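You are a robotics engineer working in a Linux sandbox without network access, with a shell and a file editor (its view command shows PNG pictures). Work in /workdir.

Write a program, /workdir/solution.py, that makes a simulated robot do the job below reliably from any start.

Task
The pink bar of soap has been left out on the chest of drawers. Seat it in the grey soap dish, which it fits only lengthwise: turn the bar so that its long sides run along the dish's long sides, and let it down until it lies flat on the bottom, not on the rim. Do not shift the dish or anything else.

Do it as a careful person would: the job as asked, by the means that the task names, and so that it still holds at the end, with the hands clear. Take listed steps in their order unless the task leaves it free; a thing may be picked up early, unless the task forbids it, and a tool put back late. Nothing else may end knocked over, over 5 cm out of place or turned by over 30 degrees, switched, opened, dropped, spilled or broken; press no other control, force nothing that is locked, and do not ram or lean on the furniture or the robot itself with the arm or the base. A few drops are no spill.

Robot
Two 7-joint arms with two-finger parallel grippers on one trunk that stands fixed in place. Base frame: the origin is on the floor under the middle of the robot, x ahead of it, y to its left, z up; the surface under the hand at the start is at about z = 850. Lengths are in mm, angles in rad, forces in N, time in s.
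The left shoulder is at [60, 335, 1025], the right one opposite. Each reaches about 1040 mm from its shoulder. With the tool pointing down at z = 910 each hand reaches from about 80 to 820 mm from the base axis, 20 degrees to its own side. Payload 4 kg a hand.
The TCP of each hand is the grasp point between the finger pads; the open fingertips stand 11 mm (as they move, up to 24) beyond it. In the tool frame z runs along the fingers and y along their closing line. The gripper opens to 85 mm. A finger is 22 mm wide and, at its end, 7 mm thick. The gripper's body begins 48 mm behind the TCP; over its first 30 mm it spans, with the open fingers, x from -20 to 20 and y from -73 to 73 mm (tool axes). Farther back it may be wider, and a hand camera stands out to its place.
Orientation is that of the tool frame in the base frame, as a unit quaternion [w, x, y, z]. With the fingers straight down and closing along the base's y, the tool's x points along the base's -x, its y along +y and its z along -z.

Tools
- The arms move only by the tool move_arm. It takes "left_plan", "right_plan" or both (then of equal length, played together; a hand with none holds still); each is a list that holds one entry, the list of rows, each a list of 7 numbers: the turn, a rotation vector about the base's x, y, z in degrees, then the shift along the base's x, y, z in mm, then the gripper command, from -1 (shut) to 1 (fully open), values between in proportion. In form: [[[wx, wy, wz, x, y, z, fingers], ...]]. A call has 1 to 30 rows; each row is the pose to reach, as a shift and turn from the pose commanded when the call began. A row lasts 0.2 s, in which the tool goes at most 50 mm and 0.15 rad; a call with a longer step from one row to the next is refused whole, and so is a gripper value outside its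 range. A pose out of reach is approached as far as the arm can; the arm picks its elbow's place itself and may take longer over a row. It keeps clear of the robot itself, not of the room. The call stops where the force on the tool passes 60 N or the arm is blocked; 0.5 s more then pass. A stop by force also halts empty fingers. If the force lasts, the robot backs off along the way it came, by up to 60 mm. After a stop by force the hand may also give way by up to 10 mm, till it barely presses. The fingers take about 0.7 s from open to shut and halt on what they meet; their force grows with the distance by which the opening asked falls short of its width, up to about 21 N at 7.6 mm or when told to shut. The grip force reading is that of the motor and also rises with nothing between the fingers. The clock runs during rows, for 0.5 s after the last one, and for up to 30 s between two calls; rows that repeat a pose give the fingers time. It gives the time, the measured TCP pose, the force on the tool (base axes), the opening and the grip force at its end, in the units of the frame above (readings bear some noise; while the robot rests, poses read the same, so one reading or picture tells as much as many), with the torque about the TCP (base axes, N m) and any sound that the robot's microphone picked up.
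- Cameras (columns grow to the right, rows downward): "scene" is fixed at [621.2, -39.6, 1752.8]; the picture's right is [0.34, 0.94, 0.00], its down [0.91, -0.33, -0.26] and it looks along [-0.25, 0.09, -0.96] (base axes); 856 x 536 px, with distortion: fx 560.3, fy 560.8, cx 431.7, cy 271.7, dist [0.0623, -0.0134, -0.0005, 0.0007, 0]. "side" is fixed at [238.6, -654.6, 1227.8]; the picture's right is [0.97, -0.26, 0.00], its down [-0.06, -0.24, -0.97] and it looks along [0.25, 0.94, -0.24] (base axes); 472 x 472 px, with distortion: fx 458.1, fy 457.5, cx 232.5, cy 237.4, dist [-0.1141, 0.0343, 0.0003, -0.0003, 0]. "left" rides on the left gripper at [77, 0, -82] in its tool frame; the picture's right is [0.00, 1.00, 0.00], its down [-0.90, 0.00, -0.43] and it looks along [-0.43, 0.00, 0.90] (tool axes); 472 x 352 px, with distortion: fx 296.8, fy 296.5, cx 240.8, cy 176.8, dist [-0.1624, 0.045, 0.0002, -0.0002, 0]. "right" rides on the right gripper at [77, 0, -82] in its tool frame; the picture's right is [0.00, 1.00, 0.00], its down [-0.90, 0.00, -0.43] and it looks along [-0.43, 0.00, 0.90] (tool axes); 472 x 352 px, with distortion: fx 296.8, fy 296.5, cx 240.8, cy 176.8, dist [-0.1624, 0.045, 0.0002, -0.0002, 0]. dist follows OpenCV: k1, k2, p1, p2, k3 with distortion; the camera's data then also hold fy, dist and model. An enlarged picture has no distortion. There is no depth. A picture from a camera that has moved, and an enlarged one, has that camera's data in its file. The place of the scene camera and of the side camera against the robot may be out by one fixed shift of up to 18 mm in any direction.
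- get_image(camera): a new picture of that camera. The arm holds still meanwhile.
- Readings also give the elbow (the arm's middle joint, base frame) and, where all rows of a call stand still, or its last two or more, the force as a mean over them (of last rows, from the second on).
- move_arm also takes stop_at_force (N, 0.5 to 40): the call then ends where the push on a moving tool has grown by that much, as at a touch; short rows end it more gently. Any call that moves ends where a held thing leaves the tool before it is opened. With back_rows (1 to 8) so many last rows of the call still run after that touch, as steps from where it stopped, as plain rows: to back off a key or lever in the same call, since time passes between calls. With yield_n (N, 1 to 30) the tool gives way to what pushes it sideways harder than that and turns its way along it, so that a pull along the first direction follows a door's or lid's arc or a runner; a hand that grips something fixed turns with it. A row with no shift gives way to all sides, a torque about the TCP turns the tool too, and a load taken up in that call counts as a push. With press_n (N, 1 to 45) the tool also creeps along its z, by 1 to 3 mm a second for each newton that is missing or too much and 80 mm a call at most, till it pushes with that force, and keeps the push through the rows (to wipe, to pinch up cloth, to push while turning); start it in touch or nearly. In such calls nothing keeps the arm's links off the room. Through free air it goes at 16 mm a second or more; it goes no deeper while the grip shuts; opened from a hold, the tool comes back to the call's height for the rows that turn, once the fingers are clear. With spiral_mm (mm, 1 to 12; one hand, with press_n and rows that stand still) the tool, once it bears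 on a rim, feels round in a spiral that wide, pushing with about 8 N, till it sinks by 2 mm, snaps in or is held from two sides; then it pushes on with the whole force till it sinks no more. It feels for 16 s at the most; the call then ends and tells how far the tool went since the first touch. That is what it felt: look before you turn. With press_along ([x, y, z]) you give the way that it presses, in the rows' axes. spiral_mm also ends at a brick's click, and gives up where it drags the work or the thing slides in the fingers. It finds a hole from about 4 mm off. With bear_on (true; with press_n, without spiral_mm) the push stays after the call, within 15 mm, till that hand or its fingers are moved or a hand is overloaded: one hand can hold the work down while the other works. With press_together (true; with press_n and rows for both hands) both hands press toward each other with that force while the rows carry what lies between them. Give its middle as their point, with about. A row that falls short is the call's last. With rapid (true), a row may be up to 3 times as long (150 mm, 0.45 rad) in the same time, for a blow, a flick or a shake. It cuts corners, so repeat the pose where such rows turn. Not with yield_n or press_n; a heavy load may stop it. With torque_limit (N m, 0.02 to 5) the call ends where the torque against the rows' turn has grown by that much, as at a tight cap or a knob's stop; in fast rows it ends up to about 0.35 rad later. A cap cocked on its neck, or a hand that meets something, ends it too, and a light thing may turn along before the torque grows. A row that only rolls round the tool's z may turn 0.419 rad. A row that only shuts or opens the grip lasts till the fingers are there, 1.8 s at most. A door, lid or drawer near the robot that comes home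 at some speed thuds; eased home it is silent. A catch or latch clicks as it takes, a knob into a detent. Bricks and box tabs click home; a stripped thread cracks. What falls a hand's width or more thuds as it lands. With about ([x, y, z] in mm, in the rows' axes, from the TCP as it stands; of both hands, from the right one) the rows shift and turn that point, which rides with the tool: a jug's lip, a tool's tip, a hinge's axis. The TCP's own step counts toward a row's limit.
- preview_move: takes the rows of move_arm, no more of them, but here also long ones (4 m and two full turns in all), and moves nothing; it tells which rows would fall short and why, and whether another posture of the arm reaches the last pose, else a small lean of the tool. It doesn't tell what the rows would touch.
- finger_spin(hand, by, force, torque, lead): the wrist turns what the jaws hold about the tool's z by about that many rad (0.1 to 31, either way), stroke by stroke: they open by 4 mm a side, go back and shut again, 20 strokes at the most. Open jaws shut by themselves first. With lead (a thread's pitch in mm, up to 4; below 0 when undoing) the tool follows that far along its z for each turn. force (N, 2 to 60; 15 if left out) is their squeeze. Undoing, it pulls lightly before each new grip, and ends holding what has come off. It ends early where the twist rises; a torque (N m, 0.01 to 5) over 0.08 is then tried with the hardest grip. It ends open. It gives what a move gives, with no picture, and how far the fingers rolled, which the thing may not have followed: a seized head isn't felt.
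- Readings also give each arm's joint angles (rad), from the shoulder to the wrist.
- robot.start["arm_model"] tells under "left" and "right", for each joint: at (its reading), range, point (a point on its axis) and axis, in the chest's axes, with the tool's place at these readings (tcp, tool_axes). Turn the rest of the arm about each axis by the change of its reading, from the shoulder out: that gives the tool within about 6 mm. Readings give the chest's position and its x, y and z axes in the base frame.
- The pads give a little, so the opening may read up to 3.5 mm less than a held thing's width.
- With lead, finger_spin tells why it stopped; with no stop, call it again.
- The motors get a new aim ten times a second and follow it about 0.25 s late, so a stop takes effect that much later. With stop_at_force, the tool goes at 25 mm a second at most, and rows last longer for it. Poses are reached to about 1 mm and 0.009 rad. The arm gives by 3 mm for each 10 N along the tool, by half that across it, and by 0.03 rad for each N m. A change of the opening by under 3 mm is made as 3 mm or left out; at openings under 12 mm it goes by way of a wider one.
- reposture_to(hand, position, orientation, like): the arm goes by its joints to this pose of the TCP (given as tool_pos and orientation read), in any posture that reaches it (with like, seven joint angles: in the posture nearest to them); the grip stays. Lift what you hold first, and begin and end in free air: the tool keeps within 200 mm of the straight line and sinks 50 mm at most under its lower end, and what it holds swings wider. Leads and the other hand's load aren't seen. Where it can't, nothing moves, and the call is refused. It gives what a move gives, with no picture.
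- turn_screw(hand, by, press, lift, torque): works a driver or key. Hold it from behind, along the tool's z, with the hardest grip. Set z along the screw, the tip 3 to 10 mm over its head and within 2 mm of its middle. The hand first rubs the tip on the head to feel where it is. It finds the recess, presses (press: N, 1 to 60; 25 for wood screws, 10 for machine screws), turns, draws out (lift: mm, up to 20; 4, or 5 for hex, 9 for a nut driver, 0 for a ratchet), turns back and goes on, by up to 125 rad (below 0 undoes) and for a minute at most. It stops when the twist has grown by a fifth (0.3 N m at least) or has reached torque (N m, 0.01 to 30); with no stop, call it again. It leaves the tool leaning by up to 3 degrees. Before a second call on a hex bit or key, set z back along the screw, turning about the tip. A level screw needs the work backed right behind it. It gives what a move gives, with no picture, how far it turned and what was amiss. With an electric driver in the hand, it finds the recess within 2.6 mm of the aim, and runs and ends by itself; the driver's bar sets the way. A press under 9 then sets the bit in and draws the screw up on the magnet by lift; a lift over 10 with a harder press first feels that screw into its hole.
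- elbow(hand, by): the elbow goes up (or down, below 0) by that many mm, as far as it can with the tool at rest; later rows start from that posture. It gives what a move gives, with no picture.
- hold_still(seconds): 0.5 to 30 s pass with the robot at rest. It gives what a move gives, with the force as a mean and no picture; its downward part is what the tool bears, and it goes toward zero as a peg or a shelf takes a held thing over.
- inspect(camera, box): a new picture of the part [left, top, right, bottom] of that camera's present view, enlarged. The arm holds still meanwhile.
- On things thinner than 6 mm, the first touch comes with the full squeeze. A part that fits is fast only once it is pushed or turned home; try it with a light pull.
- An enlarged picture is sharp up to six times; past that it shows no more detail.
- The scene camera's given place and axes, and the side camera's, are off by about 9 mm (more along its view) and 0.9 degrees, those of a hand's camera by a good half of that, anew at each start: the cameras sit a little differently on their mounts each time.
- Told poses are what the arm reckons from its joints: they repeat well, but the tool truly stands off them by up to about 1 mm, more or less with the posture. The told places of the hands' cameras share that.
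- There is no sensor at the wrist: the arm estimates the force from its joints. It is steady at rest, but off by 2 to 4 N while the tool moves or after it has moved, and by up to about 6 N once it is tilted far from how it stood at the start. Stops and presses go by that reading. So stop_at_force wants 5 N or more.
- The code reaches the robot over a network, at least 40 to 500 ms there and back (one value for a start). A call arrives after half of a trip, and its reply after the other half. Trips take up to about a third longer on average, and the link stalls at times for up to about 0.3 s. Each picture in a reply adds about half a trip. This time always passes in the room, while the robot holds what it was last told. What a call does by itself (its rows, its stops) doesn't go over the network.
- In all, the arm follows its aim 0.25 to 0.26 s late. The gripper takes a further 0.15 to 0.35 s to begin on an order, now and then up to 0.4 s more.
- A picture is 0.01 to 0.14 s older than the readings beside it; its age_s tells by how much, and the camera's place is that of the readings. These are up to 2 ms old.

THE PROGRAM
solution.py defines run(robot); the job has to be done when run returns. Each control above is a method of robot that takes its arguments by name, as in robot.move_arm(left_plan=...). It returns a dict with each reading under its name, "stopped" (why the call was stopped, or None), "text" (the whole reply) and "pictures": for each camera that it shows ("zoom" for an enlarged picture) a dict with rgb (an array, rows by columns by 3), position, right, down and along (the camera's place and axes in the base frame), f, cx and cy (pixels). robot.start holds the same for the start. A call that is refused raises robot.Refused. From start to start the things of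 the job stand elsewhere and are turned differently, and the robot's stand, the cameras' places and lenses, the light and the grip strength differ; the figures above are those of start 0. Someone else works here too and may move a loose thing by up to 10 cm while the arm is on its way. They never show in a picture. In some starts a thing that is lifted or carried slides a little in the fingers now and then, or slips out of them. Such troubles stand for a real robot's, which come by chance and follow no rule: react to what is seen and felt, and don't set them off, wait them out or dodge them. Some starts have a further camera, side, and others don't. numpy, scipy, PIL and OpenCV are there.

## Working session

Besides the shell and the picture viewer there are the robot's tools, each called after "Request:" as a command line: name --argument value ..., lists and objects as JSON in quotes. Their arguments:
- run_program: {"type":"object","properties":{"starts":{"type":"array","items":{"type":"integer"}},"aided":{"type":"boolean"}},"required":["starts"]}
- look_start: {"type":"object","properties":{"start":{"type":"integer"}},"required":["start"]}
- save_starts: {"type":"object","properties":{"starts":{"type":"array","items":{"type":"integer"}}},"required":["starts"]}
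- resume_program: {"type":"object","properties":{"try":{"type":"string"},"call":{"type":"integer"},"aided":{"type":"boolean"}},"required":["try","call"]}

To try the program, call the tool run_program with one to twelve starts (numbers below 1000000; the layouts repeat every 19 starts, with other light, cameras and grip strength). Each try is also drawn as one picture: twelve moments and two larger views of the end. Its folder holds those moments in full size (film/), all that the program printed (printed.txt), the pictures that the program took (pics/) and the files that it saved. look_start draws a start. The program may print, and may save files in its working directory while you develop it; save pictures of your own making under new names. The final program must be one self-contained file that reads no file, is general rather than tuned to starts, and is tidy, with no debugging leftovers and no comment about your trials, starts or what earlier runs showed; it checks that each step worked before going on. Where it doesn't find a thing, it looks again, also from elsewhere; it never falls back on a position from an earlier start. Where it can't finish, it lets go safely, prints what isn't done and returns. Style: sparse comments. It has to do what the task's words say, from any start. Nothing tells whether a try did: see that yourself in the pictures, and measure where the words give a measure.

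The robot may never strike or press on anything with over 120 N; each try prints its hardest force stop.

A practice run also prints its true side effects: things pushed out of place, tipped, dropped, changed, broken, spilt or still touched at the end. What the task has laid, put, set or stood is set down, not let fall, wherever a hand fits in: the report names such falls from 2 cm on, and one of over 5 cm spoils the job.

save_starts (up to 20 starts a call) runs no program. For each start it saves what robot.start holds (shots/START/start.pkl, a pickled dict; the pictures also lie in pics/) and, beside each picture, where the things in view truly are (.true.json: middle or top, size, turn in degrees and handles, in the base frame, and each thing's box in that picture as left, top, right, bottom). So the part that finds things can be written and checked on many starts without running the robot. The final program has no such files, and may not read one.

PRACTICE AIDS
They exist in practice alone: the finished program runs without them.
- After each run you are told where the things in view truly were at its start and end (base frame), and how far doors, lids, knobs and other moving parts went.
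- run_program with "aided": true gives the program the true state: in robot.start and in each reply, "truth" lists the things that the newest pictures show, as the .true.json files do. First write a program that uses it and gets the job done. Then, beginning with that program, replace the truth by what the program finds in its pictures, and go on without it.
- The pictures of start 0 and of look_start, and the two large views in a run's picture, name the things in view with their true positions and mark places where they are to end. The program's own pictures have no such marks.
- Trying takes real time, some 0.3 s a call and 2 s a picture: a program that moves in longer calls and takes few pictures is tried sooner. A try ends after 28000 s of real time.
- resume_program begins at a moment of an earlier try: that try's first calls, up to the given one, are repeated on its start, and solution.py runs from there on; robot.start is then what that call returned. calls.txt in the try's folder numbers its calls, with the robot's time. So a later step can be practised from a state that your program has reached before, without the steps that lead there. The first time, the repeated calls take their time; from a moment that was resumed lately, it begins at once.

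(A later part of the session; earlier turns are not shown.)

```bash
cd /workdir; cat dev/e_plan.py
```

```text
# ---------------------------------------------------------------- planning

APPROACH_OPENING, HOLD_WIDTH, RELEASE_OPENING, DRAG_OPENING = 70.0, 55.0, 60.0, 38.0
HOVER = 80.0
CARRY_Z = RIM + 29
BAR_SPHERES = np.pad(SOAP.points[::7], ((0, 0), (0, 1)))


def combinations(*ranges):
    return np.array(list(itertools.product(*ranges)), float).T


def tightness(clearance):
    return np.where(clearance > 0, 0.025 * np.maximum(14 - clearance, 0) ** 2, np.inf)


def side_grips():
    """Poses of the tool in the bar's frame, with both pads just past its widest, and how awkward each is."""
    flip, pitch, roll = combinations((0, 180), range(-40, 25, 8), range(-16, 17, 4))
    turn = about(0, roll) @ about(2, flip) @ DOWN @ about(1, -pitch)
    depth = np.maximum(4.5, 3 + SOAP.half[1] * np.sin(abs(roll) * DEG))
    place = (depth - fingertip(HOLD_WIDTH))[:, None] * turn[:, :, 2]
    return (place, turn), 0.001 * pitch ** 2 + 0.1 * np.maximum(pitch, 0) + 0.012 * roll ** 2


class Planner:
    """Its options are (cost, tool pose, what follows)."""

    def __init__(self, room, dish):
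        self.room, self.dish = room, dish

    def approach_cost(self, pose, opening):
        """What it costs to come in along the tool's axis to these poses; infinite where the hand doesn't fit."""
        spheres = hand_spheres(opening)
        stages = [backed(pose, distance) for distance in (0, 15, HOVER)]
        clearance = np.min([self.room.clearance(spheres, stage) for stage in stages], 0)
        fits = (headroom(spheres, pose) > 2) & comfortable(stages[0]) & comfortable(stages[-1])
        return np.where(fits, tightness(clearance) + tightness(4 * finger_gap(pose, opening, self.dish) + 4), np.inf)

    def seatings(self, grip):
        """For grips (the tool in the bar's frame): tool poses that seat the bar, their costs, and how early to let go.

        A leaning hand keeps its lower finger off the rim by a slight roll or shift of the bar, or by stopping short.
        """
        flip, roll, shift = combinations((0, 180), (0, 2, -2.5, -5), (0, -2.5, 2.5, -5, 5))
        flat = level(self.dish[1]) @ about(2, flip)
        middle = np.r_[self.dish[0][:2], RIBS + SOAP.half[2]]
        bar = middle + shift[:, None] * flat[:, :, 1], flat @ about(0, REST_ROLL + roll)
        pose = compose(bar, (grip[0][..., None, :], grip[1][..., None, :, :]))
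        early = np.full(pose[0].shape[:-1], 99.0)
        for height in (12, 9, 7, 5, 3, 1.5, 0):
            early[finger_gap(raised(pose, height), RELEASE_OPENING, self.dish) > -0.5] = height
        cost = tightness(self.room.clearance(hand_spheres(RELEASE_OPENING), pose))
        cost += 0.5 * abs(roll) + 0.3 * abs(shift) + 0.5 * early
        fits = (early < 99) & comfortable(pose) & comfortable(raised(pose, CARRY_Z - RIM), 732)
        return raised(pose, early), np.where(fits, cost, np.inf), early

    def grips(self):
        grips, awkward = side_grips()
        seats, costs, _ = self.seatings(grips)
        return grips, seats, costs + awkward[:, None], posture(seats)[2]

    def grasps(self, bar):
        """Ways to grip the bar, each followed by the pose that seats it."""
        grips, seats, seat_cost, seat_roll = self.grips
        poses = compose(bar, grips)
        cost = self.approach_cost(poses, APPROACH_OPENING)[:, None] + seat_cost
        cost += 0.3 * abs(posture(poses)[2][:, None] - seat_roll)
        return [(cost[i, k], chosen(poses, i), chosen(seats, (i, k)))
                for i, k in enumerate(cost.argmin(1)) if np.isfinite(cost[i, k])]

    def lies_free(self, bars, margin):
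        points = placed(BAR_SPHERES[:, :3], bars) * [1, 1, 0] + TOP * UP
        outside = box_distance(placed(points, inverse(self.dish))[..., :2], DISH.half[:2], DISH.corner)
        return np.minimum(self.room.gap(points), outside).min(-1) > margin

    def spots(self, bar, reach, turns):
        """Free poses on the chest near the bar's, but no nearer its front edge; the easiest to slide to first."""
        x, y, turn = combinations(*[np.linspace(-reach, reach, 17)] * 2, turns)
        shift = np.c_[x, y, 0 * x] @ level(bar[1]).T
        poses = (np.r_[bar[0][:2], TOP + SOAP.half[2]] + shift,
                 level(bar[1]) @ about(2, turn) @ about(0, np.copysign(REST_ROLL, roll_of(bar[1]))))
        effort = 0.02 * np.hypot(x, 3 * y) + 0.03 * abs(turn)
        fine = self.lies_free(poses, 6) & (poses[0][:, 0] > min(bar[0][0], self.dish[0][0]) - 1)
        return [(effort[i], chosen(poses, i)) for i in effort.argsort() if fine[i]]

    def slides(self, bar, goal, trail):
        """Ways to press on the bar's top with two fingertips, each followed by the pose that takes it to the goal."""
        flip, lean = combinations((90, 270), range(-36, 37, 6))
        turn = about(2, flip) @ DOWN @ about(1, -lean)
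        heel = np.c_[8 * np.sign(lean), 0 * lean, 0 * lean + fingertip(DRAG_OPENING)]
        touch = np.array([0, -trail * unit((goal[0] - bar[0]) @ bar[1])[1], SOAP.half[2]])
        press = touch - (turn @ heel[..., None])[..., 0], turn
        first, last = (compose((pose[0], level(pose[1])), press) for pose in (bar, goal))
        cost = self.approach_cost(first, DRAG_OPENING) + self.approach_cost(last, DRAG_OPENING)
        cost += 0.02 * abs(lean) + 0.05 * np.maximum(lean, 0)
        fine = np.isfinite(cost) & (abs(posture(first)[2] - posture(last)[2]) < 2)
        return [(cost[i], chosen(first, i), chosen(last, i)) for i in np.flatnonzero(fine)]

    def drags(self, bar):
        """Ways to slide the bar to where it can be gripped."""
        options = []
        for effort, goal in self.spots(bar, 80, range(-60, 61, 15)):
            if len(options) < 150 and self.lies_free(between(bar, goal, np.eye(3)), -1).all():
                after = min([cost for cost, _, _ in self.grasps(goal)], default=None)
                if after is not None:
                    options += [(cost + effort + 2 * after, *poses) for cost, *poses in self.slides(bar, goal, 8)]
        return options

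    def rolls(self, bar):
        """Ways to roll the bar back onto the flat that it lay on."""
        return self.slides(bar, (bar[0] + 7 * level(bar[1])[:, 1], bar[1]), 0)
```

```bash
cd /workdir; cat dev/f_job.py; cat dev/z_dev.py
```

```text
# ---------------------------------------------------------------- the job

SURVEY_Z = TOP + 425
SEARCH_SPOTS = [(470, 50), (640, 50), (520, 230), (470, -150), (680, -150), (650, 230)]


def viewpoint(eye, target, yaw):
    """The tool pose that aims the hand camera at the target from the eye, or from as near to it as the arm gets."""
    eye, level = np.r_[eye, SURVEY_Z], yawed(yaw * DEG) @ DOWN
    while True:
        turn = rot(swing(level @ CAMERA_AXIS, np.r_[target, TOP] - eye)) @ level
        pose = eye - turn @ CAMERA_PLACE, turn
        if posture(pose)[0] < 700:
            return pose
        eye[:2] += 10 * unit(SHOULDER[:2] - eye[:2])


class Job:
    def __init__(self, robot):
        self.robot = robot
        self.arm = Arm(robot, 'right')
        self.belief = Belief()
        self.room = self.side = None
        self.held = None
        self.handled = False

    @property
    def bar(self):
        return self.belief.poses[SOAP]

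    @property
    def dish(self):
        return self.belief.poses[DISH]

    # -------- looking

    def picture(self, box=None):
        finger = finger_points(self.arm.width)
        hidden = [placed(finger * [1, side, 1], self.arm.pose) for side in (-1, 1)]
        if box is None:
            return View(self.robot.get_image(camera='right')['pictures']['right'], self.belief.mount, hidden)
        return View(self.robot.inspect(camera='right', box=box)['pictures']['zoom'], self.belief.mount, hidden)

    def observe(self, view, thing, guess, least=0.55):
        """Fit a thing that lies free. The bar's frame is kept so that its first rest has the roll REST_ROLL."""
        if thing is DISH:
            return self.belief.observe(view, DISH, guess, Belief.FLAT, least)
        before = self.belief.poses.get(SOAP)
        if not self.belief.observe(view, SOAP, guess, Belief.ANYHOW if self.handled else Belief.RESTING, least):
            return False
        if self.bar[1][:, 0] @ before[1][:, 0] < 0 if self.handled else roll_of(self.bar[1]) > 0:
            self.belief.poses[SOAP] = self.bar[0], self.bar[1] @ about(2, 180)
        return True

    def sight(self, view, thing, near=None):
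        """Find the thing in this picture and fit it in an enlarged one."""
        for guess, score in candidates(view, thing, near):
            uv = view.project(placed(thing.points, guess))
            margin = 24 * view.scale(guess[0])
            box = np.r_[np.maximum(uv.min(0) - margin, 0), np.minimum(uv.max(0) + margin, view.size)]
            if score > 0.9 and self.observe(self.picture(box.astype(int).tolist()), thing, guess):
                return True
        return False

    def rough_places(self):
        """Where to look: where the things were last seen, or else where the scene camera shows them."""
        scene = View(self.robot.get_image(camera='scene')['pictures']['scene'], np.zeros(6))
        places = {thing: pose[0][:2] for thing, pose in self.belief.poses.items()}
        for thing in (SOAP, DISH):
            found = candidates(scene, thing)
            if found and found[0][1] > 1.45:
                places[thing] = found[0][0][0][:2]
        return places

    def survey(self):
        """Look from above, from two sides at least, till the bar, the dish and the oven are found."""
        self.rise()
        places, views, seen = self.rough_places(), [], set()

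        def look(eye, target, yaw):
            self.move(viewpoint(eye, target, yaw))
            views.append(self.picture())
            for thing in (SOAP, DISH):
                if self.sight(views[-1], thing):
                    seen.add(thing)
                    places[thing] = self.belief.poses[thing][0][:2]

        for spot in np.array(SEARCH_SPOTS, float):
            if len(places) < 2:
                look(spot - [120, 40], spot, -30)
        if len(places) == 2:
            look(places[SOAP] - [140, 70], places[SOAP] + [50, 0], -20)
            middle = np.array([(places[SOAP][0] + places[DISH][0]) / 2, max(places[SOAP][1], places[DISH][1])])
            look(middle - [0, 70], middle - [0, 10], -95)
        for thing in (SOAP, DISH):
            for spot in np.array([places[thing]] * (thing in places) + SEARCH_SPOTS, float):
                if thing not in seen:
                    look(spot - [70, 70], spot, -50)
            if thing not in seen:
                raise Setback(f'the {thing.name} is nowhere to be seen')
        least = max(places[SOAP][1] + 25, places[DISH][1] + 40)
        for x in (None, 450, 600):
            if self.side is None:
                if x:
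                    look((x, least - 90), (x, least + 10), -90)
                self.side = oven_side(views, least)
        if self.side is None:
            raise Setback('the side of the oven could not be made out')
        self.room = Room(views, self.side, self.dish)

    def look_at_load(self):
        """Measure the bar in the fingers and the dish under it."""
        view = self.picture()
        if not self.belief.observe(view, SOAP, compose(self.arm.pose, self.held), Belief.GRIPPED, 0.4):
            raise Setback('the bar is not seen between the fingers')
        self.held = compose(inverse(self.arm.pose), self.bar)
        view.hidden.append(placed(SOAP.points, self.bar))
        guesses = [self.dish] + [guess for guess, _ in candidates(view, DISH, self.dish[0])]
        if not any(self.observe(view, DISH, guess, 0.2) for guess in guesses):
            raise Setback('the dish is no longer where it was')

    # -------- moving

    def gaps(self, path):
        spheres = hand_spheres(self.arm.width)
        if self.room is None:
            return headroom(spheres, path) + TOP - OVEN_TOP
        gap = np.minimum(self.room.clearance(spheres, path), headroom(spheres, path) - 20)
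        if self.held is not None:
            bar = compose(path, self.held)
            gap = np.minimum(gap, np.minimum(self.room.clearance(BAR_SPHERES, bar), headroom(BAR_SPHERES, bar)))
            gap = np.minimum(gap, dish_gap(placed(SOAP.points, bar), self.dish, hollow=False))
        return gap

    def move(self, goal):
        """Go through free air, the slower the closer to things, by the first route that keeps clear."""
        start = self.arm.pose
        loaded = self.held is not None
        wanted = min(25, self.gaps(joined([single(start), single(goal)])).min()) - 1
        routes = []
        for lift, shift, upright in itertools.product((0, 10, 45) if loaded else (0, 50, 110), (0, 25, 60, 110, 170),
                                                      (self.held[1], DOWN) if loaded else (DOWN,)):
            first, last = ((pose[0] + [0, -shift, lift], pose[1]) for pose in (start, goal))
            for long_way in (False, True):
                path = joined([between(start, first), between(first, last, upright, long_way), between(last, goal)])
                stretch, _, roll = posture(path)
                if stretch.max() < 734 and abs(np.diff(roll)).max() < 1:
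                    gap = self.gaps(path)
                    cost = max(wanted - gap.min(), 0) + shift / 100 + lift / (5 if loaded else 100)
                    if gap.min() > min(wanted, 0):
                        routes.append((cost, path, gap))
                    break
        for _, path, gap in sorted(routes, key=lambda route: route[0])[:6]:
            if self.arm.reaches(path):
                near = np.array([gap[max(i - 10, 0):i + 20].min() for i in range(len(gap))])
                stopped = self.arm.follow(path, np.clip(4 + 0.7 * near, 4, 16 if loaded else 30))
                if stopped or not close(self.arm.pose, goal, 6, 3):
                    raise Setback('the arm stopped on its way')
                return
        raise Setback('there is no clear route')

    def feel(self, goal, force=6):
        """Go slowly and stop at a touch. Returns by how much the tool is short of the goal."""
        self.arm.go(goal, 5, stop_at_force=force)
        return np.linalg.norm(self.arm.pose[0] - goal[0])

    def rise(self):
        place, turn = self.arm.pose
        if place[2] < TOP + 70:
            self.arm.go(backed((place, turn), HOVER), 8)
        if self.room is None and place[2] < OVEN_TOP + 60:
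            self.arm.go((np.r_[place[:2], OVEN_TOP + 60], turn), 30)

    def park_left(self):
        left = Arm(self.robot, 'left')
        place, turn = left.pose
        height = max(place[2], OVEN_TOP + 100)
        left.go((np.r_[place[:2], height], turn), 30)
        left.go((np.array([230, 400, height + 20]), turn), 30)

    def close_in(self, options, opening):
        """Hover behind the best of the options, look at the bar and choose again, till the choice stands."""
        pose = None
        for _ in range(5):
            found = options(self.bar)
            if not found:
                raise Setback('the hand does not fit at the bar')
            _, pose, sequel = min(found, key=lambda way: way[0] + (4 * turn_between(way[1], pose) if pose else 0))
            if close(self.arm.pose, backed(pose, HOVER), 12, 9) and self.arm.opening == opening:
                self.arm.go(backed(pose, 45), 8)
                return pose, sequel
            self.move(backed(pose, HOVER))
            self.arm.grip(opening)
            if not self.sight(self.picture(), SOAP, self.bar[0]):
                raise Setback('the bar is no longer where it was')
        raise Setback('the hand could not be lined up with the bar')

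    def arrive(self, pose):
        """Go the last of the way to the bar and see that it still lies as it did."""
        before = self.bar
        if self.feel(pose, 8) > 3:
            self.handled = True
            raise Setback('the fingers met something on their way to the bar')
        if not self.observe(self.picture(), SOAP, before, 0.3) or np.linalg.norm(self.bar[0] - before[0]) > 4:
            raise Setback('the bar was moved')
        self.handled = True

    # -------- handling

    def slide(self, options):
        first, last = self.close_in(options, DRAG_OPENING)
        self.arrive(raised(first, 9))
        self.feel(raised(first, -6), 5)
        self.arm.go((self.arm.pose[0] + last[0] - first[0], last[1]), 4, press_n=6, press_along=[0, 0, -1])
        self.belief.poses[SOAP] = compose(last, compose(inverse(first), self.bar))
        self.arm.go(raised(self.arm.pose, 12), 2)

    def check_grip(self):
        if not 50 < self.arm.width < 59:
            raise Setback('the bar is not in the fingers')

    def pick(self, planner):
        grasp, seat = self.close_in(planner.grasps, APPROACH_OPENING)
        self.arrive(grasp)
        self.arm.grip(0)
        self.check_grip()
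        place, turn = compose(inverse(self.arm.pose), self.bar)
        self.held = place * [1, 0, 1], rot(swing(turn[:, 0], turn[:, 0] * [1, 0, 1])) @ turn
        self.arm.go(raised(self.arm.pose, max(CARRY_Z - self.bar[0][2], 15)), 8)
        self.check_grip()
        return seat

    def seat(self, goal):
        """Carry the bar over the dish, line the two up by sight and let it down."""
        def above():
            return raised(goal, CARRY_Z - compose(goal, self.held)[0][2])

        for _ in range(6):
            self.move(above())
            self.check_grip()
            self.look_at_load()
            poses, costs, early = Planner(self.room, self.dish).seatings(inverse(self.held))
            best = np.argmin(costs + 3 * turn_between(poses, goal))
            if not np.isfinite(costs[best]):
                raise Setback('the bar cannot be seated with this grip')
            goal = chosen(poses, best)
            if close(self.arm.pose, above(), 7, 5):
                break
        else:
            raise Setback('the bar could not be lined up with the dish')
        self.arm.go(raised(goal, 22), 4)
        self.feel(raised(goal, 0 if early[best] else -2), 5)
        self.check_grip()
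        if self.arm.pose[0][2] > goal[0][2] + 6:
            self.arm.go(raised(self.arm.pose, 25), 5)
            raise Setback('the bar caught on the dish')
        self.release()

    def release(self):
        self.belief.poses[SOAP], self.held = compose(self.arm.pose, self.held), None
        self.arm.grip(RELEASE_OPENING)
        self.arm.go(backed(self.arm.pose, 15), 3)
        self.rise()

    def let_go(self):
        """After a setback: set down what is held on the nearest free spot, and draw back."""
        if self.held is not None and self.arm.width > 45:
            planner = Planner(self.room, self.dish)
            for _, spot in planner.spots(compose(self.arm.pose, self.held), 200, (0, -40, 40))[:200]:
                pose = compose(spot, inverse(self.held))
                if planner.approach_cost(pose, APPROACH_OPENING) < 2:
                    with contextlib.suppress(Setback):
                        self.move(raised(pose, CARRY_Z - spot[0][2]))
                        break
            self.feel(raised(self.arm.pose, TOP + 10 - compose(self.arm.pose, self.held)[0][2]), 5)
            self.release()
        if self.held is not None:
            self.belief.poses[SOAP], self.held = compose(self.arm.pose, self.held), None
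        if self.arm.opening == 0:
            self.arm.grip(APPROACH_OPENING)
        self.rise()

    def seated(self):
        place, turn = compose(inverse(self.dish), self.bar)
        low = self.bar[0][2] < RIBS + SOAP.half[2] + 3.5 and abs(turn[2, 0]) < np.sin(5 * DEG)
        lengthwise = abs(place[0]) < 12 and abs(place[1]) < 10 and abs(turn[1, 0]) < np.sin(12 * DEG)
        return low and lengthwise and abs(roll_of(self.bar[1])) < 11

    def step(self):
        """Look, and do what is next. Returns whether the job is done."""
        self.survey()
        planner = Planner(self.room, self.dish)
        if self.seated():
            if roll_of(self.bar[1]) < 0 or not planner.rolls(self.bar):
                return True
            self.slide(planner.rolls)
        elif planner.grasps(self.bar):
            self.seat(self.pick(planner))
        else:
            self.slide(planner.drags)
        self.rise()
        self.sight(self.picture(), SOAP, self.bar[0])
        return False


def run(robot):
    job = Job(robot)
    job.park_left()
    for _ in range(10):
        try:
            if job.step():
                print('The bar of soap lies flat in the dish.')
                return
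        except (Setback, robot.Refused) as why:
            print(f'Setback: {why}.')
            job.let_go()
    print('Not done: the bar of soap was not seen lying flat in the dish.')


# ================================================================ development harness
import pickle, time, traceback
np.set_printoptions(precision=1, suppress=True, linewidth=200)
LOG = []; TRUTH = {}; JOB = []


class Spy:
    def __init__(s, r):
        s.r = r; s.start = r.start; s.Refused = r.Refused; s.last = r.start; s.note(r.start); s.n = 0
    def note(s, reply):
        for t in reply.get('truth') or []: TRUTH[t['name']] = t
    def __getattr__(s, name):
        def call(**kw):
            out = getattr(s.r, name)(**kw); s.note(out); s.n += 1
            if name == 'move_arm':
                s.last = out
                if VERBOSE > 1: print('      mv', s.n, out['time'], out['right_tool_pos'], out['right_ft_force'], out['right_gripper_width'], (out['stopped'] or '')[:30], 'q7 %.2f/%.2f' % (out['right_joint angles'][6], posture(Arm.pose.fget(type('A', (), dict(state=out, hand='right'))))[2]))
            if name in ('get_image', 'inspect'):
                LOG.append(dict(tag=kw['camera'] + ('z' if name == 'inspect' else '') + str(s.n), pic=list(out['pictures'].values())[0], last={k: v for k, v in s.last.items() if k != 'pictures'}, truth=out.get('truth'), held=JOB[0].held if JOB else None, mount=JOB[0].belief.mount.copy() if JOB else None))
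            return out
        return call


def brief(t): return f"{np.array(t['centre']).astype(int)} y{t['yaw']:.0f} t{t['tilt']}"
_observe = Belief.observe
def observe(self, view, thing, guess, *a, **k):
    ok = _observe(self, view, thing, guess, *a, **k)
    LOG[-1].setdefault('fits', []).append((thing.name, ok, self.poses[thing] if ok else guess, self.mount.copy()))
    t = TRUTH.get(thing.name)
    if ok and t and VERBOSE:
        p = self.poses[thing]
        print('   ', LOG[-1]['tag'], thing.name[-4:], 'err', p[0] - t['centre'], '%.1f' % (wrap(lean_and_yaw(p[1])[1] - t['yaw'] * DEG, np.pi) / DEG), 'roll %.1f pitch %.1f /%d' % (roll_of(p[1]) * np.sign(p[1][:, 0] @ yawed(t['yaw'] * DEG)[:, 0]), np.arcsin(p[1][2, 0]) / DEG, t['tilt']), 'z %d' % t['centre'][2])
    elif VERBOSE and not ok: print('   ', LOG[-1]['tag'], thing.name[-4:], 'no fit')
    return ok
Belief.observe = observe
_side = oven_side
def oven_side(views, least):
    y = _side(views, least); t = TRUTH.get('mini oven temperature dial')
    pickle.dump((views, least, t and t['centre'][1] - 33), open('oven.pkl', 'wb')) if False else None
    LOG[-1]['oven'] = (least, y, t and t['centre'][1] - 33, JOB[0].belief.mount.copy())
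    if VERBOSE: print('    oven', y, t and t['centre'][1] - 33)
    return t['centre'][1] - 33 if CHEAT_OVEN else y
def wrap_method(name):
    f = getattr(Job, name)
    def g(self, *a, **k):
        try: return f(self, *a, **k)
        finally:
            if VERBOSE: print(' ', name, 't%.0f' % self.arm.state['time'], 'w', self.arm.width, *[brief(TRUTH[n]) for n in ('bar of soap', 'soap dish') if n in TRUTH])
    setattr(Job, name, g)
for _n in ('slide', 'pick', 'seat', 'let_go'): wrap_method(_n)
_init = Job.__init__
def init(self, robot): _init(self, robot); JOB[:] = [self]
Job.__init__ = init
_run = run
def run(robot):
    import sys, io
    t0 = time.process_time(); real = sys.stdout; sys.stdout = buf = io.StringIO()
    try: (EXPERIMENT or _run)(Spy(robot))
    except Exception: traceback.print_exc(limit=-4, file=__import__('sys').stdout)
    print('cpu %.0f' % (time.process_time() - t0))
    pickle.dump(LOG, open('log.pkl', 'wb')); sys.stdout = real; open('full.txt', 'w').write(buf.getvalue())
    print('\n'.join(l for l in buf.getvalue().splitlines() if not l.startswith(('    right', '      mv', '    oven', '    #'))))
EXPERIMENT = None
```

View /workdir/start0/pics/000_scene.png

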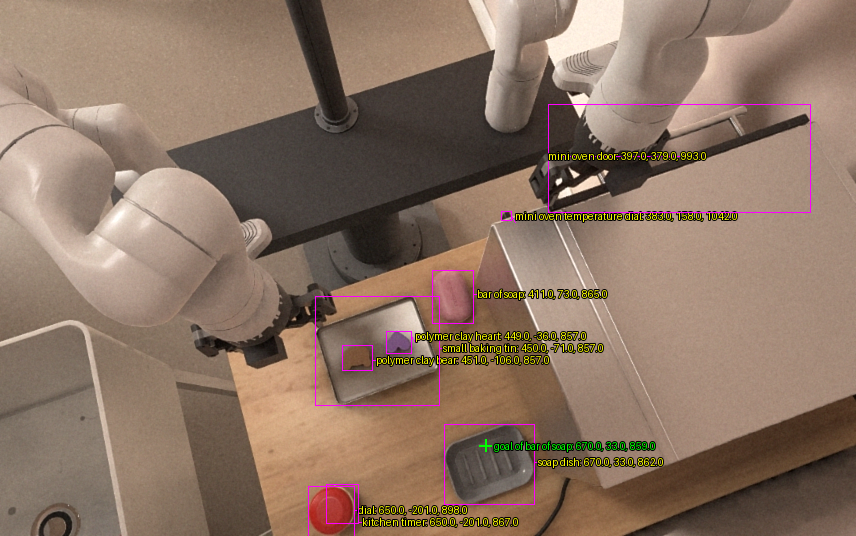

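```bash
cd /workdir; ls runs; cat dev/t_oven.py dev/t_oven2.py dev/show.py dev/mont.py dev/sub.py; for s in 3 5; do echo == $s; cat runs/012_start$s/full.txt | cut -c1-170 | head -120; done
```

```text
002_start0
003_start7
004_start7
005_start7
006_start19
006_start20
006_start21
006_start22
006_start23
006_start24
009_start14
010_start31
010_start33
010_start35
011_start33
012_start0
012_start1
012_start2
012_start3
012_start5
012_start7
import pickle,sys,time,glob
exec(open('dev/a_head.py').read()+open('dev/b_see.py').read()+open('dev/c_room.py').read())
sys.path.insert(0,'dev'); from mont import mont
np.set_printoptions(precision=2,suppress=True,linewidth=200)
M=pickle.load(open('dev/mounts2.pkl','rb'))
def tool(l):
    q=l['last']['right_orientation']; return np.array(l['last']['right_tool_pos']),Rotation.from_quat(q[1:]+q[:1]).as_matrix()
def hid(l):
    f=finger_points(85); return [placed(f*[1,s,1],tool(l)) for s in (-1,1)]
ims=[]
for r in sorted(glob.glob('runs/006_*')):
    L={l['tag']:l for l in pickle.load(open(r+'/log.pkl','rb'))}; T={t['name']:t for l in L.values() for t in l['truth']}
    c=np.array(T['mini oven temperature dial']['centre'][:2])+[15,-33]; t0=time.time()
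    V={tag:View(L[tag]['pic'],M[r],hid(L[tag])) for tag in 'ABC'}
    E={k:oven_evidence(v) for k,v in V.items()}
    o=[]
    for comb in ('A','B','C','AC','ABC'):
        s=sum(E[k] for k in comb); i=np.unravel_index(s.argmax(),s.shape); far=np.linalg.norm(GRID-GRID[i],axis=-1)>15
        o.append(f"{comb} {GRID[i]-c} {s[i]:.2f}/{s[far].max():.2f}")
    print(r,*o,'%.1f'%(time.time()-t0))
    for k in 'AC':
        im=cv2.resize(np.ascontiguousarray(L[k]['pic']['rgb'][:,:,::-1]),None,fx=1,fy=1)
        P=np.array([[c[0]+a,c[1]+b,z] for a,b,z in [(0,0,865),(330,0,865),(330,0,1105),(0,0,1105),(0,100,1105)]])
        for i,j in ((0,1),(1,2),(2,3),(3,0),(3,4)):
            for u in V[k].project(np.linspace(P[i],P[j],12)): cv2.circle(im,tuple(u.round().astype(int)),1,(0,255,0),-1)
        ims.append(im)
cv2.imwrite('dev/m.png',mont(ims,4,(472,352)))
import pickle,sys,time,glob
exec(open('dev/a_head.py').read()+open('dev/b_see.py').read()+open('dev/c_room.py').read())
sys.path.insert(0,'dev'); from mont import mont
from tab import truth
ims=[]
for s in list(range(19))+[100]:
    d=pickle.load(open(f'shots/{s}/start.pkl','rb')); T=truth(s)
    c=np.array(T['mini oven temperature dial']['centre'][:2])+[15,-33]
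    v=View(d['pictures']['scene'],np.zeros(6))
    im,seen=v.plan_view(d['pictures']['scene']['rgb'][:,:,::-1].copy(),OVEN_TOP); im=im*seen[...,None]
    i,j=((c-CORNER)/CELL).astype(int)
    im=np.ascontiguousarray(im)
    for p in ((j,i),(j,i+165),(j+215,i)): cv2.circle(im,tuple(map(int,p)),3,(0,255,0),-1)
    im=np.pad(im,((100,100),(100,200),(0,0)))[i+100-70:i+100+230,j+100-130:j+100+240]; ims.append(im)
cv2.imwrite('dev/m.png',mont(ims,5,(370,300)))
import pickle,cv2,numpy as np,sys
from mont import mont
L=pickle.load(open(sys.argv[1]+'/log.pkl','rb'))
idx=[int(a) for a in sys.argv[2:]] or range(len(L))
ims=[]
for i in idx:
    l=L[i]; im=np.ascontiguousarray(l['pic']['rgb'][:,:,::-1])
    k=min(472/im.shape[1],352/im.shape[0]); im=cv2.resize(im,None,fx=k,fy=k,interpolation=cv2.INTER_AREA)
    c=np.zeros((352,472,3),np.uint8); c[:im.shape[0],:im.shape[1]]=im[:352,:472]; cv2.putText(c,f"{i} {l['tag']}",(5,20),0,.6,(0,255,0),2); ims.append(c)
cv2.imwrite('dev/m.png',mont(ims,min(len(ims),4),(472,352)))
import pickle,cv2,numpy as np,sys
def mont(ims,cols,sz):
    ims=[cv2.resize(i,sz,interpolation=cv2.INTER_AREA) for i in ims]
    while len(ims)%cols: ims.append(np.zeros_like(ims[0]))
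    return np.vstack([np.hstack(ims[i:i+cols]) for i in range(0,len(ims),cols)])
if __name__=='__main__':
  for g,rng in enumerate([range(0,6),range(6,12),range(12,19)]):
    ims=[]
    for s in rng:
        d=pickle.load(open(f'shots/{s}/start.pkl','rb'))
        im=np.ascontiguousarray(d['pictures']['scene']['rgb'][:,:,::-1])
        cv2.putText(im,str(s),(10,40),0,1.3,(0,255,0),3)
        ims.append(im)
    cv2.imwrite(f'dev/scene_{g}.png',mont(ims,2,(856,536)))
def sub(f,a,b):
    f='/workdir/dev/'+f; s=open(f).read(); assert s.count(a)==1,(f,a,s.count(a)); open(f,'w').write(s.replace(a,b))
def cut(f,a,b,new):
    f='/workdir/dev/'+f; s=open(f).read(); assert s.count(a)==1,(f,a); i=s.index(a); j=s.index(b,i) if b else len(s); open(f,'w').write(s[:i]+new+s[j:])
== 3
      mv 1 1.2 [435.3, -147.8, 1120.1] [0.0, -0.1, 0.0] 85.2  q7 2.54/2.68
      mv 2 4.7 [435.3, -147.8, 1120.1] [1.7, 1.1, -1.5] 85.2  q7 2.54/2.68
      mv 3 5.7 [435.4, -147.8, 1164.4] [1.8, 0.3, -2.9] 85.2  q7 2.54/2.68
      mv 6 8.7 [507.7, 38.6, 1194.7] [-2.0, 1.5, -1.4] 85.2  q7 2.17/2.32
    rightz8 soap err [-5. -3. -0.] 0.1 roll -3.1 pitch -0.1 /0 z 865
    rightz9 dish no fit
      mv 11 13.3 [644.9, 7.6, 1164.9] [-1.2, -1.1, 0.9] 85.2  q7 1.09/1.20
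    rightz13 soap err [0.5 0.8 0.1] 0.0 roll -3.8 pitch 0.2 /0 z 865
      mv 15 17.1 [624.0, -233.5, 1183.1] [0.2, 1.4, -2.3] 85.2  q7 2.27/2.43
    rightz17 soap err [0.2 0.9 0.2] 0.2 roll -4.2 pitch 0.3 /0 z 865
    rightz18 dish err [-0.2  0.4  0.2] -0.2 roll -0.2 pitch -0.1 /0 z 862
    oven None 176.0
      mv 20 22.4 [626.3, 70.1, 945.7] [-0.6, 0.5, -0.9] 85.2  q7 1.37/1.47
      mv 21 23.6 [626.1, 69.9, 945.4] [-0.3, 0.2, -0.4] 70.5  q7 1.37/1.48
    rightz23 soap err [0.2 0.6 0.5] 0.3 roll -5.0 pitch 0.3 /0 z 865
      mv 24 26.0 [617.9, 85.9, 917.0] [-2.0, 1.7, -0.6] 70.5  q7 1.37/1.50
      mv 25 28.8 [609.2, 108.4, 879.5] [-1.5, -0.6, 0.9] 70.5  q7 1.37/1.50
    right26 soap err [0.2 0.7 0.5] 0.4 roll -4.9 pitch 0.2 /0 z 865
      mv 27 30.8 [609.1, 108.4, 879.7] [-2.6, -0.7, 0.4] 53.5  q7 1.37/1.50
      mv 28 32.4 [608.6, 107.8, 916.9] [-0.8, 0.6, -1.3] 53.5  q7 1.34/1.46
  pick t32 w 53.5 [605 115 902] y-74 t0 [ 753 -148  862] y149 t0
      mv 30 38.7 [684.8, -30.6, 916.5] [0.1, 0.5, -1.9] 53.5  q7 0.33/0.23
      mv 31 43.5 [747.2, -142.4, 917.7] [-1.0, -0.9, -1.8] 53.5  q7 -0.74/-1.36
    right32 soap err [ 1.2 -1.1 -0.6] 0.5 roll -5.3 pitch 6.7 /1 z 903
    right32 dish err [0.  0.3 0.1] -0.2 roll -0.0 pitch -0.0 /0 z 862
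      mv 34 45.8 [743.8, -141.4, 916.7] [-1.9, 1.1, -1.5] 53.5  q7 -0.83/-1.61
    right35 soap err [ 2.3 -1.2 -0.6] 1.3 roll -5.1 pitch 4.6 /7 z 903
    right35 dish err [-0.   0.5  0. ] -0.2 roll -0.0 pitch -0.0 /0 z 862
      mv 37 47.7 [742.3, -139.0, 916.9] [0.7, -0.9, -0.8] 53.5  q7 -0.89/-1.73
    right38 soap err [ 3.2 -2.1 -1.5] 2.2 roll -5.1 pitch 3.5 /12 z 904
    right38 dish no fit
    right38 dish no fit
    right38 dish no fit
    right38 dish no fit
  seat t48 w 53.5 [ 752 -144  904] y147 t12 [ 753 -148  862] y149 t0
Setback: the dish is no longer where it was.
      mv 40 52.5 [764.5, 39.3, 916.5] [-0.7, 0.9, -1.1] 53.5  q7 -0.37/-1.26
      mv 41 55.3 [765.0, 39.4, 881.2] [-0.3, 0.4, -0.9] 53.5 stopped in row 9 (right hand): q7 -0.37/-1.47
      mv 42 56.5 [765.0, 39.7, 883.4] [0.1, -0.4, -1.0] 60.5  q7 -0.37/-1.40
      mv 43 58.2 [753.9, 37.0, 892.6] [0.3, 0.0, 0.5] 60.5  q7 -0.37/-1.43
      mv 44 60.9 [696.9, 24.3, 947.5] [-0.7, 0.4, 0.8] 60.5  q7 -0.39/-1.47
  let_go t61 w 60.5 [777  43 867] y-172 t7 [ 753 -148  862] y149 t0
      mv 47 67.5 [597.2, -67.3, 1208.7] [-0.4, 0.9, -1.2] 60.5  q7 2.48/2.62
    rightz49 soap err [ 0.9  0.1 -0.4] 0.5 roll -2.4 pitch -4.5 /7 z 867
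    rightz50 dish err [-0.1  0.1  0.1] -0.2 roll 0.1 pitch 0.1 /0 z 862
      mv 52 72.2 [695.2, -76.4, 1164.7] [-1.2, 0.6, 0.6] 60.5  q7 1.34/1.45
    rightz54 soap err [ 0.1 -0.1 -0.3] 0.5 roll -2.0 pitch -4.5 /7 z 867
    rightz55 dish err [-0.1 -0.1  0.1] -0.2 roll 0.1 pitch 0.1 /0 z 862
      mv 57 77.2 [743.9, 35.5, 956.2] [-1.7, 1.7, -1.0] 60.5  q7 -0.34/-0.41
      mv 58 78.4 [743.5, 35.6, 956.3] [-0.3, 0.8, -0.6] 70.5  q7 -0.34/-0.40
    rightz60 soap err [-0.2 -0.2  0.4] 0.5 roll -2.2 pitch -4.2 /7 z 867
      mv 61 80.8 [757.1, 36.8, 924.5] [-0.8, 1.6, -1.3] 70.5  q7 -0.35/-0.41
      mv 62 83.6 [771.4, 41.6, 881.4] [0.7, 0.7, -0.2] 70.5  q7 -0.35/-0.40
    right63 soap err [-0.2 -0.3  0.6] 0.5 roll -1.7 pitch -4.2 /7 z 867
      mv 64 85.8 [771.6, 41.3, 882.2] [0.4, -0.1, -0.1] 53.5  q7 -0.35/-0.40
      mv 65 87.4 [771.7, 41.8, 917.0] [0.0, 1.2, -0.6] 54.0  q7 -0.35/-0.39
  pick t87 w 54.0 [777  43 901] y-172 t8 [ 753 -148  862] y149 t0
      mv 67 91.5 [749.8, -145.2, 918.2] [0.6, 1.5, -1.9] 54.0  q7 -0.78/-0.95
    right68 soap err [ 0.3  0.3 -2.5] 0.2 roll -5.0 pitch 1.9 /3 z 897
    right68 dish err [0.  0.1 0.1] -0.2 roll 0.1 pitch 0.1 /0 z 862
      mv 70 93.4 [747.8, -147.0, 926.8] [-1.0, 0.1, -1.0] 54.0  q7 -0.80/-0.98
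    right71 soap err [ 0.1  0.4 -2.3] 1.1 roll -5.7 pitch 0.4 /4 z 905
    right71 dish err [0.2 0.2 0. ] -0.2 roll 0.1 pitch 0.0 /0 z 862
      mv 72 95.1 [747.5, -147.0, 920.2] [0.4, 1.4, -1.9] 54.0  q7 -0.81/-1.00
      mv 73 96.9 [748.9, -147.2, 896.4] [0.7, 0.3, 1.1] 54.0  q7 -0.81/-1.01
      mv 74 98.1 [747.7, -146.9, 895.0] [0.0, 0.9, -1.3] 60.5  q7 -0.81/-1.01
      mv 75 100.0 [743.9, -145.5, 909.8] [-1.3, 0.2, -0.9] 60.5  q7 -0.81/-1.01
      mv 76 102.8 [718.6, -138.3, 985.4] [0.0, -0.2, -1.0] 60.5  q7 -0.82/-1.00
  seat t103 w 60.5 [ 753 -147  874] y149 t0 [ 753 -148  862] y149 t0
    rightz78 soap err [ 0.2 -0.5 -0.7] 0.0 roll -5.5 pitch -0.9 /0 z 874
      mv 81 108.4 [661.4, -186.1, 1100.9] [-0.3, 2.5, -0.5] 60.5  q7 1.06/1.09
      mv 82 112.2 [611.2, -228.9, 1203.7] [-1.2, 1.6, 0.0] 60.5  q7 2.71/2.83
    rightz84 soap err [ 0.5  0.1 -0.2] -0.3 roll -6.0 pitch -0.7 /0 z 874
    rightz85 dish err [0.  0.3 0.1] -0.1 roll -0.1 pitch 0.1 /0 z 862
      mv 87 116.9 [685.0, -246.9, 1163.7] [-2.5, -0.2, -0.1] 60.5  q7 1.56/1.66
    rightz89 soap err [ 0.3 -0.5  0.1] -0.4 roll -5.9 pitch -0.7 /0 z 874
    rightz90 dish err [ 0.4  0.1 -0.3] -0.1 roll -0.1 pitch 0.1 /0 z 862
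The bar of soap lies flat in the dish.
cpu 14
== 5
      mv 1 1.1 [351.1, -135.3, 1161.0] [-0.1, 0.2, -0.1] 85.2  q7 2.56/2.54
      mv 2 3.7 [351.1, -135.3, 1161.0] [-0.5, 0.4, -0.7] 85.2  q7 2.56/2.54
      mv 3 4.6 [351.1, -135.3, 1164.7] [-0.7, 0.3, -0.6] 85.2  q7 2.56/2.54
      mv 6 8.2 [561.8, -42.5, 1199.1] [-0.9, -0.5, 1.1] 85.2  q7 2.52/2.51
    rightz8 soap err [-0.3  6.7  0. ] 0.4 roll -3.7 pitch -0.2 /0 z 865
    rightz9 dish err [ 0.1  5.7 -0. ] 0.2 roll -0.2 pitch 0.2 /0 z 862
      mv 11 13.4 [679.1, -41.2, 1164.1] [-0.1, 0.3, 1.3] 85.2  q7 1.36/1.32
    rightz13 soap err [-1.9 -1.   0.2] 0.6 roll -4.7 pitch 0.2 /0 z 865
    rightz14 dish err [-0.8 -0.3  0.2] 0.1 roll -0.2 pitch 0.1 /0 z 862
    oven None 126.0
      mv 16 20.8 [629.1, 27.4, 973.4] [0.0, -1.0, 1.8] 85.2  q7 0.93/0.74
      mv 17 22.4 [629.4, 27.2, 973.2] [0.9, -0.9, 1.3] 38.4  q7 0.92/0.72
    rightz19 soap err [-1.6 -0.9  0.3] 0.5 roll -5.3 pitch 0.2 /0 z 865
      mv 20 27.4 [641.0, 42.0, 943.3] [-1.6, 0.3, 2.1] 38.4  q7 0.92/0.73
      mv 21 29.8 [653.3, 60.6, 912.4] [1.1, -0.8, -1.0] 38.4  q7 0.93/0.71
    right22 soap no fit
  slide t30 w 38.4 [737  68 865] y-33 t0 [798 -62 862] y101 t0
Setback: the bar was moved.
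      mv 23 33.1 [629.7, 28.3, 982.8] [-0.3, 0.4, 0.2] 38.4  q7 0.89/0.70
  let_go t33 w 38.4 [737  68 865] y-33 t0 [798 -62 862] y101 t0
      mv 26 39.4 [591.1, -60.1, 1207.2] [0.6, 0.5, 1.1] 38.4  q7 2.61/2.60
    rightz28 soap err [-1.4 -0.7 -0.1] 0.0 roll -5.4 pitch -0.1 /0 z 865
    rightz29 dish no fit
    rightz30 dish no fit
    rightz31 dish no fit
      mv 33 45.5 [701.8, -56.9, 1164.3] [2.0, -0.1, -0.9] 38.4  q7 1.46/1.43
    rightz35 soap err [-1.6 -1.  -0.1] 0.2 roll -5.4 pitch 0.1 /0 z 865
    rightz36 dish err [-1.3 -0.6  0.2] 0.1 roll -0.2 pitch 0.1 /0 z 862
  slide t46 w 38.4 [737  68 865] y-33 t0 [798 -62 862] y101 t0
Setback: the hand does not fit at the bar.
  let_go t46 w 38.4 [737  68 865] y-33 t0 [798 -62 862] y101 t0
      mv 39 54.4 [592.4, -62.1, 1206.3] [0.5, 0.9, 1.2] 38.4  q7 2.62/2.61
    rightz41 soap err [-1.2 -0.7  0. ] 0.1 roll -5.4 pitch 0.0 /0 z 865
    rightz42 dish no fit
    rightz43 dish no fit
    rightz44 dish no fit
      mv 46 60.3 [701.5, -56.2, 1166.5] [1.0, 0.6, -0.7] 38.4  q7 1.47/1.44
    rightz48 soap err [-1.5 -0.9  0. ] 0.2 roll -5.5 pitch 0.1 /0 z 865
    rightz49 dish err [-1.2 -0.5  0.3] 0.2 roll -0.2 pitch 0.2 /0 z 862
  slide t60 w 38.4 [737  68 865] y-33 t0 [798 -62 862] y101 t0
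Setback: the hand does not fit at the bar.
  let_go t60 w 38.4 [737  68 865] y-33 t0 [798 -62 862] y101 t0
      mv 52 68.1 [591.8, -61.7, 1207.2] [-0.7, 0.8, 1.2] 38.4  q7 2.61/2.60
    rightz54 soap err [-1.4 -0.8 -0.1] 0.2 roll -5.4 pitch 0.0 /0 z 865
    rightz55 dish no fit
    rightz56 dish no fit
    rightz57 dish no fit
      mv 59 74.0 [701.3, -56.5, 1164.7] [-0.3, -0.1, -0.4] 38.4  q7 1.46/1.44
    rightz61 soap err [-1.5 -0.8  0. ] 0.2 roll -5.5 pitch 0.1 /0 z 865
    rightz62 dish err [-1.2 -0.5  0.4] 0.2 roll -0.2 pitch 0.2 /0 z 862
  slide t74 w 38.4 [737  68 865] y-33 t0 [798 -62 862] y101 t0
Setback: the hand does not fit at the bar.
  let_go t74 w 38.4 [737  68 865] y-33 t0 [798 -62 862] y101 t0
      mv 65 81.9 [593.4, -61.3, 1207.3] [1.2, -0.4, 0.4] 38.4  q7 2.62/2.61
    rightz67 soap err [-1.5 -0.8 -0.1] 0.2 roll -5.4 pitch 0.0 /0 z 865
    rightz68 dish no fit
    rightz69 dish no fit
    rightz70 dish no fit
      mv 72 87.9 [702.0, -56.7, 1164.8] [1.2, 0.2, -0.2] 38.4  q7 1.46/1.43
    rightz74 soap err [-1.5 -0.6 -0. ] 0.2 roll -5.4 pitch 0.0 /0 z 865
    rightz75 dish err [-1.2 -0.3  0.5] 0.2 roll -0.3 pitch 0.2 /0 z 862
  slide t88 w 38.4 [737  68 865] y-33 t0 [798 -62 862] y101 t0
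Setback: the hand does not fit at the bar.
  let_go t88 w 38.4 [737  68 865] y-33 t0 [798 -62 862] y101 t0
      mv 78 95.8 [591.7, -61.4, 1207.3] [1.6, 0.0, 0.0] 38.4  q7 2.62/2.61
    rightz80 soap err [-1.4 -0.6 -0. ] 0.1 roll -5.4 pitch 0.0 /0 z 865
    rightz81 dish no fit
    rightz82 dish no fit
    rightz83 dish no fit
      mv 85 101.8 [701.5, -56.4, 1165.1] [0.1, -0.4, 1.2] 38.4  q7 1.47/1.44
    rightz87 soap err [-1.4 -0.9 -0. ] 0.2 roll -5.4 pitch 0.0 /0 z 865
    rightz88 dish err [-1.1 -0.6  0.5] 0.2 roll -0.3 pitch 0.2 /0 z 862
  slide t102 w 38.4 [737  68 865] y-33 t0 [798 -62 862] y101 t0
Setback: the hand does not fit at the bar.
  let_go t102 w 38.4 [737  68 865] y-33 t0 [798 -62 862] y101 t0
      mv 91 109.8 [593.1, -61.8, 1207.1] [0.7, -0.2, 0.3] 38.4  q7 2.62/2.60
    rightz93 soap err [-1.5 -0.8 -0.2] 0.2 roll -5.4 pitch 0.0 /0 z 865
    rightz94 dish no fit
    rightz95 dish no fit
    rightz96 dish no fit
      mv 98 115.8 [701.5, -56.3, 1165.5] [0.4, 0.3, 0.1] 38.4  q7 1.48/1.45
    rightz100 soap err [-1.5 -0.9 -0.1] 0.2 roll -5.4 pitch 0.0 /0 z 865
    rightz101 dish err [-1.2 -0.5  0.5] 0.1 roll -0.4 pitch 0.3 /0 z 862
  slide t116 w 38.4 [737  68 865] y-33 t0 [798 -62 862] y101 t0
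Setback: the hand does not fit at the bar.
  let_go t116 w 38.4 [737  68 865] y-33 t0 [798 -62 862] y101 t0
      mv 104 123.9 [591.8, -61.1, 1207.8] [-1.1, 0.6, -1.5] 38.4  q7 2.61/2.61
    rightz106 soap err [-1.3 -0.9 -0.2] 0.1 roll -5.3 pitch 0.0 /0 z 865
    rightz107 dish err [-1.1 -0.8  0.1] 0.2 roll -0.3 pitch 0.1 /0 z 862
      mv 109 129.3 [697.4, -54.4, 1163.5] [2.1, 2.1, -0.6] 38.4  q7 1.44/1.41
    rightz111 soap err [-1.5 -0.8 -0.1] 0.2 roll -5.4 pitch 0.0 /0 z 865
    rightz112 dish err [-1.1 -0.5  0.1] 0.2 roll -0.3 pitch 0.1 /0 z 862
  slide t129 w 38.4 [737  68 865] y-33 t0 [798 -62 862] y101 t0
Setback: the hand does not fit at the bar.
  let_go t129 w 38.4 [737  68 865] y-33 t0 [798 -62 862] y101 t0
      mv 115 137.7 [591.5, -60.6, 1207.1] [-1.5, 0.3, 0.0] 38.4  q7 2.62/2.60
    rightz117 soap err [-1.5 -0.7 -0.2] 0.1 roll -5.4 pitch 0.0 /0 z 865
    rightz118 dish no fit
    rightz119 dish no fit
    rightz120 dish no fit
      mv 122 143.8 [701.3, -56.9, 1165.6] [1.1, 0.1, -0.1] 38.4  q7 1.48/1.44
    rightz124 soap err [-1.5 -0.7 -0.1] 0.2 roll -5.4 pitch 0.0 /0 z 865
    rightz125 dish err [-1.2 -0.5  0.2] 0.2 roll -0.3 pitch 0.1 /0 z 862
  slide t144 w 38.4 [737  68 865] y-33 t0 [798 -62 862] y101 t0
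Setback: the hand does not fit at the bar.
  let_go t144 w 38.4 [737  68 865] y-33 t0 [798 -62 862] y101 t0
      mv 128 151.5 [591.5, -61.5, 1206.6] [1.1, -0.2, 1.2] 38.4  q7 2.61/2.60
    rightz130 soap err [-1.4 -0.7 -0.2] 0.1 roll -5.4 pitch 0.0 /0 z 865
    rightz131 dish no fit
    rightz132 dish no fit
    rightz133 dish no fit
      mv 135 157.4 [702.1, -56.2, 1165.9] [0.2, 1.4, 0.6] 38.4  q7 1.47/1.43
    rightz137 soap err [-1.5 -0.9 -0.1] 0.2 roll -5.4 pitch 0.0 /0 z 865
    rightz138 dish err [-1.1 -0.6  0.3] 0.2 roll -0.3 pitch 0.2 /0 z 862
  slide t157 w 38.4 [737  68 865] y-33 t0 [798 -62 862] y101 t0
Setback: the hand does not fit at the bar.
  let_go t157 w 38.4 [737  68 865] y-33 t0 [798 -62 862] y101 t0
Not done: the bar of soap was not seen lying flat in the dish.
cpu 43
```

```bash
cd /workdir; python3 - <<'E'
import pickle
L=pickle.load(open('runs/012_start3/log.pkl','rb'))
print([(i,l['tag']) for i,l in enumerate(L)])
E
python3 dev/show.py runs/012_start3 1 4 6 11 12 13 14 15
```

```text
[(0, 'scene4'), (1, 'right7'), (2, 'rightz8'), (3, 'rightz9'), (4, 'right12'), (5, 'rightz13'), (6, 'right16'), (7, 'rightz17'), (8, 'rightz18'), (9, 'right22'), (10, 'rightz23'), (11, 'right26'), (12, 'right32'), (13, 'right35'), (14, 'right38'), (15, 'scene45'), (16, 'right48'), (17, 'rightz49'), (18, 'rightz50'), (19, 'right53'), (20, 'rightz54'), (21, 'rightz55'), (22, 'right59'), (23, 'rightz60'), (24, 'right63'), (25, 'right68'), (26, 'right71'), (27, 'right77'), (28, 'rightz78'), (29, 'scene79'), (30, 'right83'), (31, 'rightz84'), (32, 'rightz85'), (33, 'right88'), (34, 'rightz89'), (35, 'rightz90')]
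```

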